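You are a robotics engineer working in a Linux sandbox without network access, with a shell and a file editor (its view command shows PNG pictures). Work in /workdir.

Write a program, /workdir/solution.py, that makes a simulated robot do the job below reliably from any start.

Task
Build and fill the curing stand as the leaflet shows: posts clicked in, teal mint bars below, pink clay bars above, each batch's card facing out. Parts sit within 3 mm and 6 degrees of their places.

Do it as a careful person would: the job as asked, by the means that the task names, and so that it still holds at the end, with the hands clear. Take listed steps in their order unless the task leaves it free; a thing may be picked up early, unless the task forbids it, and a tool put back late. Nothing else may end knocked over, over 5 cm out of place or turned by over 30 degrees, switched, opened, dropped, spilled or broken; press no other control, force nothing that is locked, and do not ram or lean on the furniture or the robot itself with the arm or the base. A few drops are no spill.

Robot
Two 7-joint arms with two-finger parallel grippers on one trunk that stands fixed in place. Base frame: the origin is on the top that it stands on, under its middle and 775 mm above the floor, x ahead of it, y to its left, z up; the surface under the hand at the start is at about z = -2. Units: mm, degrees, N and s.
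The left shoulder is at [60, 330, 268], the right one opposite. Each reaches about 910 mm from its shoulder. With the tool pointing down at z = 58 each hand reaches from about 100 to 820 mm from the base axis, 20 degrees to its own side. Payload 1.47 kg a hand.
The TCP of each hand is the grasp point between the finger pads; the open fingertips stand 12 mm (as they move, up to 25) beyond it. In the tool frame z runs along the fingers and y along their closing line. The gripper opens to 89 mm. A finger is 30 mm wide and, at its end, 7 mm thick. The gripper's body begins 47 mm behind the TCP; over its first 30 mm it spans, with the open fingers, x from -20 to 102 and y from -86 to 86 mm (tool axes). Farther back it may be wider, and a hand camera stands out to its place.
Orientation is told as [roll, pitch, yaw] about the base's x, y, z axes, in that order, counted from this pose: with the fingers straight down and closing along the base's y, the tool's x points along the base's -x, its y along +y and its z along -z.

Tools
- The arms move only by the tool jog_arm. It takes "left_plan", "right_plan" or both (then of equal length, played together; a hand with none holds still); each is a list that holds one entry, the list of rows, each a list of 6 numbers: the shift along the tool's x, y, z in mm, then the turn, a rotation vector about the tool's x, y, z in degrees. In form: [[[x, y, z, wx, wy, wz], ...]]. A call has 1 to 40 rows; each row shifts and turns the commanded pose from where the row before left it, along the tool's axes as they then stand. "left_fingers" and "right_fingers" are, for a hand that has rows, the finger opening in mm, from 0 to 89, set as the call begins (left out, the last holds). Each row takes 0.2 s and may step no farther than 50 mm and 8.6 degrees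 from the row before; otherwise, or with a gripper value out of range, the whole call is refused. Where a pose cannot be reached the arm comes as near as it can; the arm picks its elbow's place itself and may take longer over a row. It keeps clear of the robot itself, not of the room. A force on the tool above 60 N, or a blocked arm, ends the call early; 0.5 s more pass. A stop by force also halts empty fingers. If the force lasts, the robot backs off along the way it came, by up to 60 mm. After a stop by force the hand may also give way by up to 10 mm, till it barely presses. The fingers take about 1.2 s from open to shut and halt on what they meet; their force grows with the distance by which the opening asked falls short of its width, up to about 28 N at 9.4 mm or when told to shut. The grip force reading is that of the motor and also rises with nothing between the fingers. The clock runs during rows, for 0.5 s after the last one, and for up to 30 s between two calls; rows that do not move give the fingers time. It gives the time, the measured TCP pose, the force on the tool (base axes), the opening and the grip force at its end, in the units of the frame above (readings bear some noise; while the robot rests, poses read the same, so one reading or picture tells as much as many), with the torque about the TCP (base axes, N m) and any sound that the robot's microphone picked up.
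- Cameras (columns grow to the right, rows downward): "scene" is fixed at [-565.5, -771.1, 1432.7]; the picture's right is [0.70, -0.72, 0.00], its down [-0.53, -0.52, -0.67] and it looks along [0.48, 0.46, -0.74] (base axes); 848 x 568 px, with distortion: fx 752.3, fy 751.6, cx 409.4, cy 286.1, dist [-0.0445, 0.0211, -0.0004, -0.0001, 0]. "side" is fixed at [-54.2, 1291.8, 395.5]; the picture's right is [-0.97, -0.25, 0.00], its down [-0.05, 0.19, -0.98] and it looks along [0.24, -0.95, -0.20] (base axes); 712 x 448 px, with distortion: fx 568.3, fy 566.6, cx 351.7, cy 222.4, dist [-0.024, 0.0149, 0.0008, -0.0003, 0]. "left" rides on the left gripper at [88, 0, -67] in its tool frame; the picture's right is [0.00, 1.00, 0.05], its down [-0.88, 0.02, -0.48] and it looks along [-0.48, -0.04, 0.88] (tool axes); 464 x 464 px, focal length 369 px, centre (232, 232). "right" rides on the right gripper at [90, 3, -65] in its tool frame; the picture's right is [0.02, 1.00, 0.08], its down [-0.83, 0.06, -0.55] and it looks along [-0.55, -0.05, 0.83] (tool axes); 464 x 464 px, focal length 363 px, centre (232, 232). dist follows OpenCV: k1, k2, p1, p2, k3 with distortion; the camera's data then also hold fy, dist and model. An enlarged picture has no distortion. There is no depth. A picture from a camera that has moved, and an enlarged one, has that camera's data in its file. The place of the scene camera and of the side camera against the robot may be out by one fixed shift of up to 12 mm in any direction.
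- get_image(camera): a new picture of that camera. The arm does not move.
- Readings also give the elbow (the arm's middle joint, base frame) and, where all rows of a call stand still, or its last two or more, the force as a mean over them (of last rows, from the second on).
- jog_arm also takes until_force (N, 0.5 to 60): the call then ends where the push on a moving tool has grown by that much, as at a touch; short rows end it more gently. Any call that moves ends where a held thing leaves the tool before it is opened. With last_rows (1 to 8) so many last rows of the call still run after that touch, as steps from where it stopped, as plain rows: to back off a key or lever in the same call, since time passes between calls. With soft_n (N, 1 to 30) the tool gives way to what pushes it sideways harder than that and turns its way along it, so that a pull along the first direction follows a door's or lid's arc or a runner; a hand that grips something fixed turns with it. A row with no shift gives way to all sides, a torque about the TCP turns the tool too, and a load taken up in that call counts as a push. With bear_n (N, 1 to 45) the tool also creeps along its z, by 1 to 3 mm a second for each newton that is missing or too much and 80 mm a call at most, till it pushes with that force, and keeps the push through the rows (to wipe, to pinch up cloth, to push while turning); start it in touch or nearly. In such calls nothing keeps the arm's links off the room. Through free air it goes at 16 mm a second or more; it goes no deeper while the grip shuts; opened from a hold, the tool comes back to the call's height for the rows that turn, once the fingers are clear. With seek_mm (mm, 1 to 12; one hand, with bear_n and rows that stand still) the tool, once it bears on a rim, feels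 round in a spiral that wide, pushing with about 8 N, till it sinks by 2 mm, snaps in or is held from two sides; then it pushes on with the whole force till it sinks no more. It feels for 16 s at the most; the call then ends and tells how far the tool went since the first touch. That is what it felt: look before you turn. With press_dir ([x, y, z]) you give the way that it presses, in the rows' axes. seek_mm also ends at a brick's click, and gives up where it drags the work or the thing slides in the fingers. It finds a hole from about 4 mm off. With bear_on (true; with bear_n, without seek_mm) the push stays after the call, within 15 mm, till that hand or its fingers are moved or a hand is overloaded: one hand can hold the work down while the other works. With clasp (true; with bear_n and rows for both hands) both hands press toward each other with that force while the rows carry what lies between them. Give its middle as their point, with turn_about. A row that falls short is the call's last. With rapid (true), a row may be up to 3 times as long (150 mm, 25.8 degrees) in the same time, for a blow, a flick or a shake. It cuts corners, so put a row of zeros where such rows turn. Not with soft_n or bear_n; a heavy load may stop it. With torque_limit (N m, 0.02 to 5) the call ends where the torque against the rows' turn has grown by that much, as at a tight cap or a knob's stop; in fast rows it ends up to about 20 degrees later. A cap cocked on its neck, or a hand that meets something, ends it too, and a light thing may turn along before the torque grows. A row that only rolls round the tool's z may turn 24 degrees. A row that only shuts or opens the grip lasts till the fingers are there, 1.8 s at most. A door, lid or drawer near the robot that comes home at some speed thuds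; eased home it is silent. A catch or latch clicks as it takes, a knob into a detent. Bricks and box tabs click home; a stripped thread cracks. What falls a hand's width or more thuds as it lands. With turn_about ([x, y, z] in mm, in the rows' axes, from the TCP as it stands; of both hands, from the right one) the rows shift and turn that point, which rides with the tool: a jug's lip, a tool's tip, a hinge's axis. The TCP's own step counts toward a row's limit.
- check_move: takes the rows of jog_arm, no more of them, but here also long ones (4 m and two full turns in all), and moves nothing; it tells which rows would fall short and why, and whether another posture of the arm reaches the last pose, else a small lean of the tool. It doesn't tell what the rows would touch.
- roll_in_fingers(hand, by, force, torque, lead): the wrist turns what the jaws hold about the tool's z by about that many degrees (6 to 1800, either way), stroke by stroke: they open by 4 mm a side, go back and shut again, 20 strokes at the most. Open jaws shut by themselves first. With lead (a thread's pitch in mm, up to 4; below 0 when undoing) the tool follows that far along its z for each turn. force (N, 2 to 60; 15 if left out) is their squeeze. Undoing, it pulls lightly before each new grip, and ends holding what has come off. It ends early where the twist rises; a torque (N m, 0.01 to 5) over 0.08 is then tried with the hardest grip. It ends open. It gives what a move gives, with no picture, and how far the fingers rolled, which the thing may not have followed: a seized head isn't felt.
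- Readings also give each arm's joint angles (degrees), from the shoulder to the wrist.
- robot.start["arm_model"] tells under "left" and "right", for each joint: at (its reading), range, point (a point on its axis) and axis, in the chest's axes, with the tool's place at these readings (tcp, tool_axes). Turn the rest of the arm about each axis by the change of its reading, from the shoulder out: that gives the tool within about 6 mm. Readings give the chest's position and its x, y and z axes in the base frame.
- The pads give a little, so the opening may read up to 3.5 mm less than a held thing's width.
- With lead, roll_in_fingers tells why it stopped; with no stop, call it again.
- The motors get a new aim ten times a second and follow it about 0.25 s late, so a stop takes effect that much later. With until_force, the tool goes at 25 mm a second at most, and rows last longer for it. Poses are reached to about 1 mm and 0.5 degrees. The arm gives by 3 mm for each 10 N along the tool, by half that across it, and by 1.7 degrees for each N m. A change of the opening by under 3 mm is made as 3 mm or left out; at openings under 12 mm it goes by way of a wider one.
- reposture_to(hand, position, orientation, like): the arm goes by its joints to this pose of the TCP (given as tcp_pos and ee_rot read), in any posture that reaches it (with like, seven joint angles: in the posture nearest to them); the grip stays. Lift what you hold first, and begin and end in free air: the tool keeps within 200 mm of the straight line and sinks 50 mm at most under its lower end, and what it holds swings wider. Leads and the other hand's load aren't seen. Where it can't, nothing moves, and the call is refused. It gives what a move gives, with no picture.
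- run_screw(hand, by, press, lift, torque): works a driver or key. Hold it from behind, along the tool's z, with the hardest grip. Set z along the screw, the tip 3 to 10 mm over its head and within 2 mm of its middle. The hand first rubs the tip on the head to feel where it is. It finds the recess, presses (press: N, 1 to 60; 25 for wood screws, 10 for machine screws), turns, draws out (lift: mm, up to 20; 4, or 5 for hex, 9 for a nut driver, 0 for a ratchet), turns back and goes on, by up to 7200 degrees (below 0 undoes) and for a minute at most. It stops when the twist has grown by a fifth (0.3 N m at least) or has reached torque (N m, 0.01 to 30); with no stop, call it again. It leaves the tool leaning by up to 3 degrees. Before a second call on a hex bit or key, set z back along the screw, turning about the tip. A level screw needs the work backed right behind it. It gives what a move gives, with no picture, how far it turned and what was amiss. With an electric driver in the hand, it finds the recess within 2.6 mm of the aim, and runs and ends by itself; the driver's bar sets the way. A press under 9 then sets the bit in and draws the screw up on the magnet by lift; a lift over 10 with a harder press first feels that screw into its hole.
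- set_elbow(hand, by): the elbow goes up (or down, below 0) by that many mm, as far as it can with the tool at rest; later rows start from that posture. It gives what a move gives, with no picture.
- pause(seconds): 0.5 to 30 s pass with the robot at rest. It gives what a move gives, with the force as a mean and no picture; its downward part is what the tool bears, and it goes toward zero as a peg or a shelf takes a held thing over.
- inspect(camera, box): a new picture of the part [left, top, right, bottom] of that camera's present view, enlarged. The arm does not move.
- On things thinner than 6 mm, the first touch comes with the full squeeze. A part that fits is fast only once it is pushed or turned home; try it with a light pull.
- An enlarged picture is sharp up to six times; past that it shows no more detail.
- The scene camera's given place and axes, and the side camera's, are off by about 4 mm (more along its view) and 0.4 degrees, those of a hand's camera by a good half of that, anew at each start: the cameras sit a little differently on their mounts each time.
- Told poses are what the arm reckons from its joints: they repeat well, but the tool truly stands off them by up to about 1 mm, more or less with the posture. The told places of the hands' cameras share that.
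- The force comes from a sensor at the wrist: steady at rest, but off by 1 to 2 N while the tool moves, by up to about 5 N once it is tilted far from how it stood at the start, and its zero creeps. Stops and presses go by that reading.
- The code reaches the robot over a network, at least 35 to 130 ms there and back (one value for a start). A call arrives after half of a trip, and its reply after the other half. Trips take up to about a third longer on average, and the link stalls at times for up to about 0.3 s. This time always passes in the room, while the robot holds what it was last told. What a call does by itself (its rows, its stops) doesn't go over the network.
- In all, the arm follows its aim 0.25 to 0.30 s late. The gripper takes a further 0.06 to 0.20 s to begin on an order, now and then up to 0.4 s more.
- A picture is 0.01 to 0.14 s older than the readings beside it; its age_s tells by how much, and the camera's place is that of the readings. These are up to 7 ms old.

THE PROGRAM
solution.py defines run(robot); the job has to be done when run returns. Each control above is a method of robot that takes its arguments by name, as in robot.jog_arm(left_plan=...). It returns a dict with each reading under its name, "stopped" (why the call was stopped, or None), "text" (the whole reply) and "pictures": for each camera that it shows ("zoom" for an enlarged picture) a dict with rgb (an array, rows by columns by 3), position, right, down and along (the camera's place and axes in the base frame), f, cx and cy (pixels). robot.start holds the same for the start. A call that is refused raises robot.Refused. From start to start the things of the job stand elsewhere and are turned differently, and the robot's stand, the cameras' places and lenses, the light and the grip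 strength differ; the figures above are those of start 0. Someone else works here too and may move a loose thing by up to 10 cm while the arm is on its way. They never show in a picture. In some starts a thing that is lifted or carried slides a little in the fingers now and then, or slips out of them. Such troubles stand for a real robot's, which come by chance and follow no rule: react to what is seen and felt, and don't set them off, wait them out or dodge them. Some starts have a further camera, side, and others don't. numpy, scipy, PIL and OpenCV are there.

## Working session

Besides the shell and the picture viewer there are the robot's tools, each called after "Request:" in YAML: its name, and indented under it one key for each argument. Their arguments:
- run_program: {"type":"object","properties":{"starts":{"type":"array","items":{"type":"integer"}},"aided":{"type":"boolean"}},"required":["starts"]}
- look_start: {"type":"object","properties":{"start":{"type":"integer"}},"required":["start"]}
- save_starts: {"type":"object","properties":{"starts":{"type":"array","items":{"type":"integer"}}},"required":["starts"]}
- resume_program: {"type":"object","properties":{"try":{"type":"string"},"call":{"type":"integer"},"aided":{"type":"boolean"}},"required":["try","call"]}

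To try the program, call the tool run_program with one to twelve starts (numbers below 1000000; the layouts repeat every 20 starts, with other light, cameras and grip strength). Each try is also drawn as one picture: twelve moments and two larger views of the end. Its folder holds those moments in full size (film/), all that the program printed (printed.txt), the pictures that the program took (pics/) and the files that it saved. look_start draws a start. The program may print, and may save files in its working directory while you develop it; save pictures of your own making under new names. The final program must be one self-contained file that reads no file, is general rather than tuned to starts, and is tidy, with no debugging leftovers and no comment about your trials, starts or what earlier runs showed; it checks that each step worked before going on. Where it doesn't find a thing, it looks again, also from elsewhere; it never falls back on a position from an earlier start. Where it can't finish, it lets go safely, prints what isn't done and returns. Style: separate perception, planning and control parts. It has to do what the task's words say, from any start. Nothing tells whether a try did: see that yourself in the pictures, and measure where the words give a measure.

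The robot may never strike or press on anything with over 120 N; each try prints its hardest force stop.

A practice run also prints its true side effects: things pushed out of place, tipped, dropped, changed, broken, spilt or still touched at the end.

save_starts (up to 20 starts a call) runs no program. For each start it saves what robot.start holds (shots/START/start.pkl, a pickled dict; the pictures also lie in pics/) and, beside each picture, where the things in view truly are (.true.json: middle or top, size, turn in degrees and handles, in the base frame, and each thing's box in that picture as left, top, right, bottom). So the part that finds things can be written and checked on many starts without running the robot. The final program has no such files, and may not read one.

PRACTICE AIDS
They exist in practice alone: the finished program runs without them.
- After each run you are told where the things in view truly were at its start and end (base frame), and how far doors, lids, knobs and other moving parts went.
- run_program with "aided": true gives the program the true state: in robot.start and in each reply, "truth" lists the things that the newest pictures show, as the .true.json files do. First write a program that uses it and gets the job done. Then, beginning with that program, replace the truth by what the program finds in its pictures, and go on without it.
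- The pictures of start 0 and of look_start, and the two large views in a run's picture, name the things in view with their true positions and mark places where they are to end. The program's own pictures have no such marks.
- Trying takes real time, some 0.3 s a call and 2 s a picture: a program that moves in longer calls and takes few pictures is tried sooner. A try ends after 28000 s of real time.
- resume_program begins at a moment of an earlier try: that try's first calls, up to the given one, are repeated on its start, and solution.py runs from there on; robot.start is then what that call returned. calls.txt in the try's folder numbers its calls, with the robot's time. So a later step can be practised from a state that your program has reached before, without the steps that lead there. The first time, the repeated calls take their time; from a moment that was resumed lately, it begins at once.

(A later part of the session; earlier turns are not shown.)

```bash
cd /workdir && cat src/00_head.py src/10_geometry.py src/20_robot_model.py src/21_chain.py
```

```text
"""Builds and fills the soap curing stand with two arms.

The leaflet's order is kept: mint bars and mint card, posts, upper shelf, clay bars, clay card.
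The file has five parts: geometry, part models, perception, planning and control.
Lengths are in mm, angles in degrees, and a pose is a 4 x 4 matrix in the base frame.
"""
import itertools
from contextlib import contextmanager, suppress
from dataclasses import dataclass, field
from functools import cached_property

import cv2
import numpy as np
from scipy import ndimage
from scipy.optimize import least_squares
from scipy.sparse import csgraph
from scipy.spatial.transform import Rotation

# ======================================================================================
# Geometry
# ======================================================================================

HANDS = ("left", "right")
EX, EY, EZ = np.eye(3)
TOOL_DOWN = np.diag([-1.0, 1.0, -1.0, 1.0])
CORNER_SIGNS = np.array(list(itertools.product((-1.0, 1.0), repeat=3)))


def unit(vectors):
    vectors = np.asarray(vectors, float)
    return vectors / np.maximum(np.linalg.norm(vectors, axis=-1, keepdims=True), 1e-9)


def wrap(angle, period=360.0):
    return (angle + period / 2) % period - period / 2


def heading(vector):
    return float(np.degrees(np.arctan2(vector[1], vector[0])))


def shift(x=0.0, y=0.0, z=0.0):
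    pose = np.eye(4)
    pose[:3, 3] = x, y, z
    return pose


def turn(x=0.0, y=0.0, z=0.0):
    """The pose that turns by a rotation vector."""
    pose = np.eye(4)
    pose[:3, :3] = cv2.Rodrigues(np.radians(np.array([x, y, z], float)))[0]
    return pose


def nudge(step):
    """The pose for three shifts and a rotation vector."""
    return shift(*step[:3]) @ turn(*step[3:6])


def inverse(pose):
    result = np.eye(4)
    result[:3, :3] = pose[:3, :3].T
    result[:3, 3] = -pose[:3, :3].T @ pose[:3, 3]
    return result


def step_between(start, end):
    """The six numbers for which start @ nudge(step) is end."""
    relative = inverse(start) @ end
    return np.r_[relative[:3, 3], Rotation.from_matrix(relative[:3, :3]).as_rotvec(degrees=True)]


def blend(start, end, share):
    return start @ nudge(share * step_between(start, end))


def apply(pose, points):
    return np.asarray(points, float) @ pose[:3, :3].T + pose[:3, 3]


def origin(pose):
    return pose[:3, 3]


def level_pose(position, yaw):
    return shift(*position) @ turn(z=yaw)


def levelled(pose):
    return level_pose(origin(pose), heading(pose[:3, 0]))


def tool_pose(position, yaw, pitch=0.0):
    """Fingers down; a positive pitch brings the hand's camera to look more steeply down."""
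    return level_pose(position, yaw) @ turn(y=pitch) @ TOOL_DOWN


def raised(pose, height):
    return shift(z=height) @ pose


def angle_between(a, b):
    return float(np.degrees(np.arccos(np.clip(unit(a) @ unit(b), -1.0, 1.0))))


@dataclass(eq=False)
class Box:
    """A cuboid around the origin of its pose."""
    pose: np.ndarray
    size: np.ndarray

    @classmethod
    def spanning(cls, frame, low, high):
        low, high = np.array(low, float), np.array(high, float)
        return cls(frame @ shift(*(low + high) / 2), abs(high - low))

    def corners(self):
        return apply(self.pose, CORNER_SIGNS * self.size / 2)

    def distance(self, points):
        """Signed distance of points from the surface."""
        beyond = abs((points - origin(self.pose)) @ self.pose[:3, :3]) - self.size / 2
        return np.linalg.norm(np.maximum(beyond, 0), axis=-1) + np.minimum(beyond.max(-1), 0)

    def surface(self, spacing):
        """Points that cover the faces."""
        axes = [np.linspace(-1, 1, max(2, int(np.ceil(side / spacing)) + 1)) for side in self.size]
        grid = np.stack(np.meshgrid(*axes, indexing="ij"), -1).reshape(-1, 3)
        return apply(self.pose, grid[abs(grid).max(1) == 1] * self.size / 2)

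    def grown(self, margin):
        return Box(self.pose, self.size + 2 * margin)

    def moved(self, pose):
        return Box(pose @ self.pose, self.size)


def stack_boxes(boxes):
    return (np.array([box.pose for box in boxes]).reshape(-1, 4, 4),
            np.array([box.size / 2 for box in boxes]).reshape(-1, 3))


# ======================================================================================
# Models of the robot and the parts
# ======================================================================================

FULL_OPENING = 89.0
PAD_WIDTH = 30.0

# Balls that cover an arm: link, centre in the link's frame, radius.
ARM_BALLS = np.array([
    (0, 0, 0, -235, 48), (0, 0, 0, -190, 47), (0, 0, 0, -145, 47), (0, 0, 0, -100, 48),
    (0, 0, 18, -55, 50), (0, 0, -18, -55, 50), (0, 0, 40, 0, 50), (0, 0, -40, 0, 50),
    (1, 0, 22, 60, 48), (1, 0, -22, 60, 48), (1, 0, 0, 120, 52), (1, 0, 0, 170, 48),
    (2, 0, 0, 220, 50), (2, 30, 0, 265, 58), (3, 0, 40, 0, 48), (3, 0, -40, 0, 48),
    (3, -45, 25, 55, 48), (3, -45, -25, 55, 48), (3, -77, 0, 115, 50), (3, -77, 0, 180, 45),
    (4, 0, 0, -105, 45), (4, 0, 0, -50, 50), (5, 0, 33, 0, 44), (5, 0, -33, 0, 44),
    (5, -40, 0, 5, 52), (5, -76, 0, 15, 44), (5, -76, 0, 70, 42)], float)
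COLUMN_BALLS, WRIST_BALLS = slice(0, 12), slice(22, None)
HAND_BALLS = np.array([(0, 0, -120, 56), (0, 0, -70, 58), (0, 55, -50, 36), (0, -55, -50, 36),
                       (0, 32, 0, 34), (0, -32, 0, 34), (90, 0, -78, 30), (58, 0, -105, 20)], float)
MAST_BALLS = np.array([(-22, 0, 25, 58), (-22, 0, 75, 58), (-95, 0, 110, 45), (-150, 0, 110, 40)]
                      + [(-25 - 0.2 * (z - 100), 0, z, 32) for z in range(130, 900, 45)]
                      + [(-130, y, 900, 90) for y in (-50, 50)], float)


def fingertip_depth(opening):
    """How far the fingertips stand beyond the TCP; they swing on links."""
    return np.sqrt(55.0 ** 2 - (opening / 2 - 9.3) ** 2) - 30.0


def finger_boxes(opening):
    """Pads, their backs and the knuckles in the tool frame."""
    tip, inner, boxes = fingertip_depth(opening), opening / 2, []
    for side in (1, -1):
        for half_width, start, end, top, bottom in ((15, 0, 6.5, -39, 0), (9, 5, 12.5, -39, -6),
                                                    (15.5, 1.5, 17, -62, -38)):
            boxes.append(Box.spanning(np.eye(4), (-half_width, side * (inner + start), tip + top),
                                      (half_width, side * (inner + end), tip + bottom)))
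    return boxes


def hand_boxes(opening):
    """Links, body and camera of a gripper in the tool frame."""
    tip, inner = fingertip_depth(opening), opening / 2
    spans = [((-26, -54, -95), (34, 54, -42)), ((-38, -52, -150), (38, 52, -95)),
             ((-57, -22, -119), (-30, 22, -80)), ((68, -22, -100), (112, 22, -52)),
             ((35, -10, -128), (80, 10, -88))]
    spans += [((-8, side * (inner + 12), -86), (8, side * (50 + 0.8 * inner), tip - 50)) for side in (1, -1)]
    return [Box.spanning(np.eye(4), low, high) for low, high in spans]


class Chain:
    """Kinematics of one arm. All methods take stacks of postures, one in each row."""
    LINKS = np.array([[0, 0, 0], [0, 0, 0], [52.5, 0, 293], [-77.5, 0, 342.5],
                      [0, 0, 0], [-76, 0, 97], [0, 0, 150]], float)

    def __init__(self, model, chest):
        self.shoulder = np.array(model["point"][0]) + chest
        self.limits = np.array(model["range"])
        self.sense = np.ones(7)
        self.sense[::2] = np.sign(model["axis"][0][2])

    def frames(self, joints):
        """Axes of each link, and the point where it ends."""
        angles = np.radians(np.atleast_2d(joints) * self.sense)
        axes = np.tile(np.eye(3), (len(angles), 1, 1))
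        point = np.tile(self.shoulder, (len(angles), 1))
        all_axes, ends = [], []
        for index, link in enumerate(self.LINKS):
            a, b = (2, 0) if index % 2 else (0, 1)
            cos, sin = np.cos(angles[:, index, None]), np.sin(angles[:, index, None])
            first, second = axes[:, :, a], axes[:, :, b]
            axes = axes.copy()
            axes[:, :, a], axes[:, :, b] = cos * first + sin * second, cos * second - sin * first
            point = point + axes @ link
            all_axes.append(axes)
            ends.append(point)
        return np.stack(all_axes, 1), np.stack(ends, 1)

    def tool(self, joints):
        axes, ends = self.frames(joints)
        poses = np.tile(np.eye(4), (len(axes), 1, 1))
        poses[:, :3, :3] = axes[:, 6] * [-1, -1, 1]
        poses[:, :3, 3] = ends[:, 6]
        return poses

    def balls(self, joints):
        """Centres of the balls that cover the arm."""
        axes, ends = self.frames(joints)
        links = ARM_BALLS[:, 0].astype(int)
        return ends[:, np.maximum(links - 1, 0)] + np.einsum("nbij,bj->nbi", axes[:, links], ARM_BALLS[:, 1:4])

    def body(self, joints):
        """Centre and radius of each ball that covers the arm and its hand in one posture."""
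        hand = apply(self.tool(joints)[0], HAND_BALLS[:, :3])
        return np.r_[np.c_[self.balls(joints)[0], ARM_BALLS[:, 4]], np.c_[hand, HAND_BALLS[:, 3]]]

    def solve(self, pose, seeds, keep_elbow=False, rounds=25):
        """The postures nearest to the seeds that give the pose, and which of them do."""
        joints = np.array(np.atleast_2d(seeds), float)
        for _ in range(rounds):
            axes, ends = self.frames(joints)
            twist = pose[:3, :3] @ (axes[:, 6] * [-1, -1, 1]).transpose(0, 2, 1)
            error = np.c_[(origin(pose) - ends[:, 6]) / 1000, Rotation.from_matrix(twist).as_rotvec()]
            reached = abs(error).max(1) < 3e-4
            if reached.all():
                break
            spins = np.stack([axes[:, i, :, 1 if i % 2 else 2] for i in range(7)], 1) * self.sense[:, None]
            levers = (ends[:, 6:] - ends[:, [0, 0, 1, 2, 3, 4, 5]]) / 1000
            columns = np.concatenate([np.cross(spins, levers), spins], 2)
            if keep_elbow:
                columns[:, 2] = 0
            normal = columns.transpose(0, 2, 1) @ columns + 2e-5 * np.eye(6)
            change = np.degrees(columns @ np.linalg.solve(normal, error[:, :, None]))[:, :, 0]
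            joints += change / np.maximum(1, abs(change).max(1, keepdims=True) / 25)
        return joints, reached

    def slack(self, joints):
        """How far each joint is from the nearer end of its range."""
        return np.minimum(joints - self.limits[:, 0], self.limits[:, 1] - joints)

    def postures(self, pose):
        """Elbow-up postures for a pose, with the elbow swung out by different amounts."""
        swings = np.array([0, 15, -15, 30, -30, 50, -50, 75, -75], float)
        flange = origin(pose) - self.LINKS[6, 2] * pose[:3, 2] - self.shoulder
        reach = np.hypot(flange[0], flange[1])
        lift, fold = (np.interp(reach, [200, 450, 700], ends) for ends in ([-35, 5, 60], [160, 115, 40]))
        seeds = np.array([[heading(flange) - swing, lift, swing, fold, 0, 180 - lift - fold, 0]
                          for swing in swings]) * self.sense
        local = np.einsum("nij,i->nj", self.tool(seeds)[:, :3, :3], pose[:3, 0])
        seeds[:, 6] = np.degrees(np.arctan2(local[:, 1], local[:, 0])) * self.sense[6]
        joints, reached = self.solve(pose, seeds, keep_elbow=True, rounds=14)
        joints[:, ::2] = wrap(joints[:, ::2])
        return joints[reached & (self.slack(joints).min(1) > 2.5)]
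```

```bash
cd /workdir && cat src/22_parts.py src/30_view.py src/31_colours.py
```

```text
@dataclass
class Edges:
    """Points on edges. On an outline, outward leads away from the part; elsewhere it is zero."""
    points: np.ndarray
    tangents: np.ndarray
    outward: np.ndarray

    @classmethod
    def join(cls, pieces):
        return cls(*(np.concatenate(column) for column in zip(*(vars(piece).values() for piece in pieces))))

    @classmethod
    def line(cls, start, end, outward=(0, 0, 0), spacing=4.0):
        count = max(2, round(np.linalg.norm(end - start) / spacing))
        points = start + (end - start) * (np.arange(count)[:, None] + 0.8) / (count + 0.6)
        return cls(points, np.tile(unit(end - start), (count, 1)), np.tile(outward, (count, 1)))

    @classmethod
    def circle(cls, centre, radius, count=20):
        angles = np.arange(count) * 2 * np.pi / count
        spokes = np.c_[np.cos(angles), np.sin(angles), np.zeros(count)]
        return cls(centre + radius * spokes, np.cross(EZ, spokes), 0 * spokes)

    @classmethod
    def top_of(cls, box, spacing=4.0):
        corners = box.corners()[[1, 3, 7, 5]]
        return cls.join([cls.line(corners[i - 1], corners[i], spacing=spacing) for i in range(4)])

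    @classmethod
    def of_box(cls, box, eye, rounding=0.0, spacing=4.0, creases=True):
        """The edges that an eye sees of a cuboid with rounded edges."""
        eye, half, pieces = apply(inverse(box.pose), eye), box.size / 2 - rounding, []
        for along, first, second in ((EX, EY, EZ), (EY, EZ, EX), (EZ, EX, EY)):
            for a, b in itertools.product((first, -first), (second, -second)):
                middle = (a + b) * half
                faces_seen = sum((eye - middle) @ face > rounding for face in (a, b))
                outward = unit(np.cross(along, eye - middle)) * (faces_seen == 1)
                outward *= np.sign(outward @ (a + b))
                if faces_seen == 1 or (faces_seen == 2 and creases):
                    middle = middle + rounding * (outward if faces_seen == 1 else unit(a + b))
                    ends = apply(box.pose, [middle - along * half, middle + along * half])
                    pieces.append(cls.line(*ends, box.pose[:3, :3] @ outward, spacing))
        return cls.join(pieces)


def lattice(xs, ys, zs):
    return np.array(list(itertools.product(xs, ys, zs)), float)


@dataclass
class Pinch:
    """A way to hold a part: where the fingertips meet it, along which line they close, and how wide it is there."""
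    point: np.ndarray
    axis: np.ndarray
    width: float
    cost: float = 0.0


class Shape:
    """A part as it is drawn, stretched by the scale that is measured on the stand."""
    SOLIDS = []
    PERCH, HEADROOM = 0.0, 90.0
    RESTING = np.array([8.0, 8.0, 0.7, 0.1, 0.1, 10.0])
    SYMMETRIES = LOOKALIKES = [np.eye(4)]

    def __init__(self, scale):
        self.scale = scale
        self.boxes = [self.box(*corners) for corners in self.SOLIDS]

    def box(self, low, high):
        return Box.spanning(np.eye(4), low * self.scale, high * self.scale)

    def circle(self, centre, radius, count=20):
        return Edges.circle(centre * self.scale, radius * self.scale[0], count)

    @cached_property
    def probes(self):
        """Points just inside and just outside of the part."""
        inside = np.concatenate([box.grown(-3.0).surface(22) for box in self.boxes])
        outside = np.concatenate([box.grown(4.0).surface(30) for box in self.boxes])
        return inside, outside[np.min([box.distance(outside) for box in self.boxes], 0) > 3.9]

    def underside(self, pose):
        return min(apply(pose, box.corners())[:, 2].min() for box in self.boxes)


class Bar(Shape):
    """A soap bar on its long edge, with x across its thickness."""
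    HEIGHT = 55.0
    SOLIDS = [((-12.5, -35, -HEIGHT / 2), (12.5, 35, HEIGHT / 2))]
    SYMMETRIES = [np.eye(4), turn(x=180), turn(y=180), turn(z=180)]
    STANCES = [(stance, range(0, 180, 9)) for stance in (np.eye(4), turn(y=90), turn(x=90))]

    def edges(self, eye):
        return Edges.of_box(self.boxes[0], eye, rounding=2.0)

    def pinches(self, up):
        size = self.boxes[0].size
        for axis, width in zip(np.eye(3), size):
            aside = unit(np.cross(up, axis))
            farthest = max(abs(aside) @ size / 2 - 15, 9)
            for along, rise in itertools.product((0, farthest, -farthest), (0, abs(up) @ size / 2 - 15)):
                yield Pinch(along * aside + rise * up, axis, width, abs(along) / 12 + rise / 12)


class Post(Shape):
    """A round post, from its shoulder down, with the pin above."""
    RADIUS, LENGTH, PIN_RADIUS, PIN_LENGTH = 8.0, 100.0, 4.8, 19.0
    SOLIDS = [((-7.2, -7.2, -LENGTH), (7.2, 7.2, 0)), ((-4.3, -4.3, 0), (4.3, 4.3, PIN_LENGTH))]
    SYMMETRIES = [turn(z=angle) for angle in range(0, 360, 30)]
    CUP = np.array([(-20, -20, 0), (20, 20, 16)])
    PERCH, HEADROOM = 4.0, 160.0
    STANCES = [(np.eye(4), [0])] + [(turn(y=lean), range(0, 360, step)) for lean, step in ((9, 30), (20, 12), (90, 6))]

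    def edges(self, eye):
        across = unit(np.cross(eye, EZ))
        pieces = [self.circle((0, 0, 0), self.RADIUS), self.circle((0, 0, self.PIN_LENGTH), 2.8, 10),
                  self.circle((0, 0, 1.2 - self.LENGTH), self.RADIUS)]
        for side in (across, -across):
            for radius, low, high in ((self.RADIUS, -self.LENGTH, 0), (self.PIN_RADIUS, 0, 15.7)):
                ends = (radius * side + np.outer([low, high], EZ)) * self.scale
                pieces.append(Edges.line(*ends, side))
        return Edges.join(pieces)

    def pinches(self, up):
        first = unit(np.cross(EZ, up + 1e-6 * EX))
        for angle, below in itertools.product(range(0, 180, 15), (27, 45)):
            yield Pinch(-below * EZ, apply(turn(z=angle), first), 2 * self.RADIUS * self.scale[0], below / 18 - 1.5)

    @cached_property
    def screens(self):
        return [Box(box.pose, box.size * [0.85, 0.85, 1]) for box in self.boxes]

    @cached_property
    def probes(self):
        heights = np.arange(-80, 0, 15)
        around = np.r_[lattice((-13, 13), [0], heights), lattice([0], (-13, 13), heights), lattice((-9, 9), (-9, 9), [14, 27])]
        return lattice([0], [0], np.arange(-82, 15, 8)) * self.scale, around * self.scale


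class Card(Shape):
    """A card above the middle of its lower edge, printed on the side toward -y."""
    WIDTH, HEIGHT = 60.0, 42.0
    SOLIDS = [((-WIDTH / 2, -1.05, 0), (WIDTH / 2, 1.05, HEIGHT))]
    RESTING = np.array([8.0, 8.0, 0.7, 3.0, 0.1, 10.0])

    def edges(self, eye):
        edges = Edges.of_box(self.boxes[0], eye, spacing=3.0)
        return Edges(edges.points, edges.tangents, 0 * edges.outward)

    def pinches(self, up):
        for bite, cost in ((13, 0.0), (9, 1.5)):
            yield Pinch((self.HEIGHT * self.scale[2] - bite) * EZ, EY, self.boxes[0].size[1], cost)


class WaitingCard(Card):
    """A card in the block that it waits in."""
    SOLIDS = Card.SOLIDS + [((-36, -8, -4), (36, 8, 10))]
    STANCES = [(np.eye(4), range(0, 180, 3))]

    def edges(self, eye):
        return Edges.join([super().edges(eye), Edges.top_of(self.boxes[1])])

    @cached_property
    def probes(self):
        along = np.arange(-26, 27, 4)
        beside = np.r_[lattice(along[::2], (-8, 8), [self.HEIGHT]), lattice((-42, -37, 37, 42), [0], [self.HEIGHT])]
        return lattice(along, [0], [self.HEIGHT]) * self.scale, beside * self.scale


class Rack(Shape):
    """Two rails with six pockets, and a card holder at the front, toward -y."""
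    POCKET_FLOOR, POCKET_DEPTH = 12.0, 9.0
    SLOT_FLOOR, SLOT_MOUTH, SLOT_LINE, SLOT_LENGTH = 4.0, 14.0, -50.0, 61.6
    POCKETS = np.arange(-110.0, 111.0, 44.0)
    CORNERS = lattice((-150, 150), (30, -30), [0])
    SOLIDS = [((-138, 18, 0), (138, 42, 21)), ((-138, -42, 0), (138, -18, 21)), ((-36, -58, 0), (36, -42, 14))]

    @cached_property
    def dividers(self):
        return [self.box((max(x - 6.7, -136.1), side * 18, 12), (min(x + 6.7, 136.1), side * 35.8, 21.15))
                for x in np.arange(-132, 133, 44) for side in (1, -1)]

    @cached_property
    def fences(self):
        return [self.box((-138, side * 37.2, 12), (138, side * 40.5, 20.2)) for side in (1, -1)]

    @cached_property
    def rails(self):
        return [self.box((-138, side * 18, 0), (138, side * 42, 12)) for side in (1, -1)]

    @cached_property
    def slot(self):
        return self.box((-self.SLOT_LENGTH / 2, self.SLOT_LINE - 1.8, self.SLOT_FLOOR),
                        (self.SLOT_LENGTH / 2, self.SLOT_LINE + 1.8, self.SLOT_MOUTH))

    @cached_property
    def screens(self):
        return self.dividers + self.fences + self.rails + self.boxes[2:]

    @cached_property
    def marks(self):
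        return Edges.join([Edges.top_of(box, 6.0) for box in self.dividers] + [Edges.top_of(self.boxes[2])]
                          + [Edges.top_of(self.slot, 2.5)])


class Shelf(Rack):
    """The upper shelf, above the middle of its underside."""
    SOLIDS = Rack.SOLIDS + [((side * 138, -42, 0), (side * 163, 42, 12)) for side in (1, -1)]
    HEADROOM = 30.0
    LOOKALIKES = [np.eye(4), turn(z=180)]
    STANCES = [(np.eye(4), range(0, 180, 3))]

    def edges(self, eye):
        holes = [self.circle(corner + 12 * EZ, 5.5, 16) for corner in self.CORNERS]
        frame = [Edges.of_box(box, eye, spacing=9.0) for box in self.rails + self.boxes[3:]]
        return Edges.join([self.marks] + holes + frame)

    def pinches(self, up):
        for middle, width, cost in ((30, 24, 0.0), (-38, 40, 1.5)):
            yield Pinch(np.array([0, middle * self.scale[1], 4.0]), EY, width * self.scale[1], cost)

    @cached_property
    def probes(self):
        inside = np.r_[lattice(np.linspace(-132, 132, 9), (-35, -25, 25, 35), [10]), lattice((-150, 150), (-12, 12), [10])]
        outside = np.r_[lattice((-125, -90, -55, 55, 90, 125), (-52, -7, 7, 52), [10]), lattice((-172, 172), (-25, 0, 25), [10])]
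        return inside * self.scale, outside * self.scale


class Base(Rack):
    """The lower rack, above the middle of the board that is screwed to the table."""
    THICKNESS, SOCKET_DEPTH = 14.0, 14.0
    SOLIDS = Rack.SOLIDS + [((-175, -68, -THICKNESS), (175, 68, 0))]

    def edges(self, eye):
        rings = [self.circle(corner + self.SOCKET_DEPTH * EZ, radius, 24) for corner in self.CORNERS for radius in (11.8, 9.7)]
        screws = [self.circle(spot, 3.6, 12) for spot in lattice((-163, 163), (-57, 57), [0.7])]
        board = Edges.of_box(self.boxes[3], eye, rounding=2.5, spacing=7.0, creases=False)
        return Edges.join([self.marks, board] + rings + screws)

    @cached_property
    def probes(self):
        outside = np.r_[lattice(np.arange(-160, 161, 40), (-75, 75), [-7]), lattice((-182, 182), np.arange(-60, 61, 20), [-7])]
        return lattice(np.linspace(-169, 169, 6), (-63, 0, 63), [-2]) * self.scale, outside * self.scale


class Fingertips:
    """The edges of the fingers that their own camera sees, in the tool frame."""
    LINES = [((-11, 0, -1.5), (11, 0, -1.5), 1.5), ((-14.3, 0, -4), (-14.3, 0, -28), 2.0),
             ((14.4, 2.8, -0.6), (14.4, 5.3, -0.6), 0.3), ((9, 12.6, -9), (9, 12.6, -28), 4.0)]
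    boxes = []

    def __init__(self, opening):
        self.corner = np.array([0, opening / 2, fingertip_depth(opening)])

    def edges(self, eye):
        return Edges.join([Edges.line((self.corner + start) * side, (self.corner + end) * side, spacing=spacing)
                           for start, end, spacing in self.LINES for side in ((1, 1, 1), (1, -1, 1))])


@dataclass(eq=False)
class Thing:
    """A part at its place. Its colour is one of those that Colours knows."""
    name: str
    shape: Shape
    colour: str
    pose: np.ndarray = None

    @property
    def boxes(self):
        return [box.moved(self.pose) for box in self.shape.boxes]

    @property
    def screens(self):
        """The cuboids that hide what lies behind the thing."""
        return [box.moved(self.pose) for box in getattr(self.shape, "screens", self.shape.boxes)]

    @property
    def position(self):
        return origin(self.pose)

    def at(self, pose):
        return Thing(self.name, self.shape, self.colour, pose)


# ======================================================================================
# Perception: pictures
# ======================================================================================

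def camera_pose(picture):
    left, _, right = np.linalg.svd(np.c_[picture["right"], picture["down"], picture["along"]])
    pose = shift(*picture["position"])
    pose[:3, :3] = left @ right
    return pose


@dataclass(eq=False)
class Mount:
    """Where a camera is told to sit on its hand, and the correction found for that."""
    told: np.ndarray = field(default_factory=lambda: np.eye(4))
    correction: np.ndarray = field(default_factory=lambda: np.eye(4))

    @property
    def pose(self):
        return self.told @ self.correction


class View:
    """A picture without distortion, with its camera and the parts of the robot that it shows."""

    def __init__(self, picture, robot_balls, mount=None, opening=None):
        self.focal = np.array([picture["f"], picture.get("fy", picture["f"])], float)
        self.centre = np.array([picture["cx"], picture["cy"]]) - 0.5
        self.rgb = np.ascontiguousarray(picture["rgb"], np.uint8)
        if np.any(picture.get("dist", 0)):
            self.rgb = cv2.undistort(self.rgb, self.lens, np.array(picture["dist"], float))
        self.size = np.array(self.rgb.shape[1::-1])
        self.told = camera_pose(picture)
        self.mount = mount or Mount()
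        self.opening = opening
        self.robot_balls = robot_balls

    @property
    def lens(self):
        return np.c_[np.diag([*self.focal, 0.0])[:, :2], [*self.centre, 1.0]]

    @property
    def on_hand(self):
        return self.opening is not None

    @property
    def pose(self):
        return self.told @ self.mount.correction

    @property
    def eye(self):
        return origin(self.pose)

    @property
    def tool(self):
        return self.told @ inverse(self.mount.told)

    @property
    def matrix(self):
        """From points in the base frame to pixels, both homogeneous."""
        return self.lens @ inverse(self.pose)[:3]

    def project(self, points):
        local = apply(inverse(self.pose), points)
        return local[..., :2] / np.maximum(local[..., 2:], 1e-3) * self.focal + self.centre

    def rays(self, pixels):
        flat = (np.asarray(pixels, float) - self.centre) / self.focal
        return unit(np.concatenate([flat, np.ones_like(flat[..., :1])], -1) @ self.pose[:3, :3].T)

    def on_level(self, pixels, height):
        rays = self.rays(pixels)
        return self.eye + rays * (height - self.eye[2]) / np.minimum(rays[..., 2:], -1e-3)

    def pixels_per_mm(self, point):
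        return self.focal[0] / max(apply(inverse(self.pose), point)[2], 1.0)

    def sample(self, image, pixels):
        """Values of an image at pixel positions of any shape; zero outside."""
        flat = np.clip(pixels, -9, 9999).astype(np.float32).reshape(-1, 2)
        padded = np.resize(flat, (-(-max(len(flat), 1) // 1024), 1024, 2))
        values = cv2.remap(image, padded, None, cv2.INTER_LINEAR)
        return values.reshape(-1, *image.shape[2:])[:len(flat)].reshape(pixels.shape[:-1] + image.shape[2:])

    def paint(self, canvas, points, value=1):
        """Fills the outline of the convex body that has these points."""
        local = apply(inverse(self.pose), points)
        front, behind = local[local[:, 2] >= 15], local[local[:, 2] < 15]
        if len(front) and len(behind):
            share = (front[:, None, 2:] - 15) / (front[:, None, 2:] - behind[:, 2:])
            front = np.r_[front, (front[:, None] + share * (behind - front[:, None])).reshape(-1, 3)]
        if len(front):
            pixels = front[:, :2] / front[:, 2:] * self.focal + self.centre
            cv2.fillConvexPoly(canvas, cv2.convexHull(np.round(pixels * 8).astype(np.int32)), value, shift=3)
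        return canvas

    def cover(self, boxes):
        """Which pixels the boxes cover."""
        canvas = np.zeros(self.rgb.shape[:2], np.uint8)
        for box in boxes:
            self.paint(canvas, box.corners())
        return canvas

    @cached_property
    def clear(self):
        """One where the picture does not show the robot."""
        own = finger_boxes(self.opening) + hand_boxes(self.opening)[-2:] if self.on_hand else []
        robot = self.cover([box.grown(1.0).moved(self.tool) for box in own])
        for ball in self.robot_balls:
            if np.linalg.norm(ball[:3] - self.eye) > 1.2 * ball[3]:
                self.paint(robot, ball[:3] + 1.15 * ball[3] * BALL_POINTS)
        robot[[0, -1]] = robot[:, [0, -1]] = 1
        return (1 - robot).astype(np.float32)

    def shows(self, points):
        return self.sample(self.clear, self.project(points)) > 0.99

    @cached_property
    def smooth(self):
        return cv2.GaussianBlur(self.rgb.astype(np.float32), (0, 0), 0.9)

    @cached_property
    def colours(self):
        return Colours(self.rgb, self.clear)


BALL_POINTS = unit([step for step in itertools.product((-1, 0, 1), repeat=3) if any(step)])


def hidden(eye, points, boxes):
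    """Which points lie behind or inside one of the boxes, seen from the eye."""
    poses, halves = stack_boxes(boxes)
    starts = np.einsum("ki,kij->jk", eye - poses[:, :3, 3], poses[:, :3, :3])[..., None]
    ways = poses[:, :3, :3].transpose(2, 0, 1) @ (points - eye).T + 1e-9
    low, high = (-halves.T[..., None] - starts) / ways, (halves.T[..., None] - starts) / ways
    enter, leave = np.minimum(low, high).max(0), np.maximum(low, high).min(0)
    return ((enter < leave) & (enter < 1) & (leave > 0)).any(0)


def ramp(values, zero, one):
    return np.clip((values - zero) / (one - zero), 0, 1).astype(np.float32)


class Colours:
    """How well each pixel fits each material, once the grey table has set the white balance."""

    def __init__(self, rgb, clear):
        logs = np.log(cv2.GaussianBlur(rgb.astype(np.float32), (0, 0), 0.8) + 6)
        tint, light = -np.diff(logs, axis=2), logs.mean(2)
        used = clear[::4, ::4] > 0
        tints, lights, cast = tint[::4, ::4][used], light[::4, ::4][used], np.zeros(2)
        for radius in (0.3, 0.15, 0.1):
            apart = np.linalg.norm(tints - cast, axis=1)
            grey = apart <= max(radius, np.percentile(apart, 2))
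            cast = np.median(tints[grey], 0)
        self.red, self.yellow = np.moveaxis(tint - cast, 2, 0)
        self.light = light - min(np.percentile(lights[grey], 30), np.log(105))
        self.chroma = np.hypot(self.red, self.yellow)

    @cached_property
    def table(self):
        return ramp(self.chroma, 0.17, 0.09) * ramp(self.light, 0.75, 0.5)

    @cached_property
    def white(self):
        return ramp(self.chroma, 0.27, 0.17) * ramp(self.light, 0.45, 0.7)

    @cached_property
    def mint(self):
        return np.maximum(ramp(self.red, -0.06, -0.22), 0.6 * self.white)

    @cached_property
    def clay(self):
        pink = ramp(self.red, 0.07, 0.18) * ramp(self.yellow - 0.45 * self.red, 0.14, 0.06)
        return np.maximum(pink * ramp(self.light + 2 * self.chroma, 0.3, 0.6), 0.6 * self.white)

    @cached_property
    def wood(self):
        return ramp(self.chroma, 0.14, 0.26) * ramp(self.yellow - 0.8 * self.red, 0.0, 0.1) * ramp(self.red, 0.0, 0.08)

    @cached_property
    def brown(self):
        warm = ramp(self.red, 0.08, 0.18) * ramp(self.yellow - 0.3 * self.red, -0.02, 0.06)
        return warm * ramp(self.light + 1.5 * self.yellow, 0.85, 0.55)

    @cached_property
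    def streak(self):
        """Thin pale lines, such as the edge of a card."""
        raised_light = cv2.morphologyEx(self.light.astype(np.float32), cv2.MORPH_TOPHAT, np.ones((9, 9)))
        return cv2.dilate(ramp(raised_light, 0.15, 0.4) * ramp(self.chroma, 0.4, 0.25), np.ones((2, 2)))

    def evidence(self, colour):
        """From 1 for that colour to -1 for bare table; other things, which may hide it, lie between."""
        fit = getattr(self, colour)
        return fit - (1 - fit) * (0.3 + 0.7 * self.table)
```

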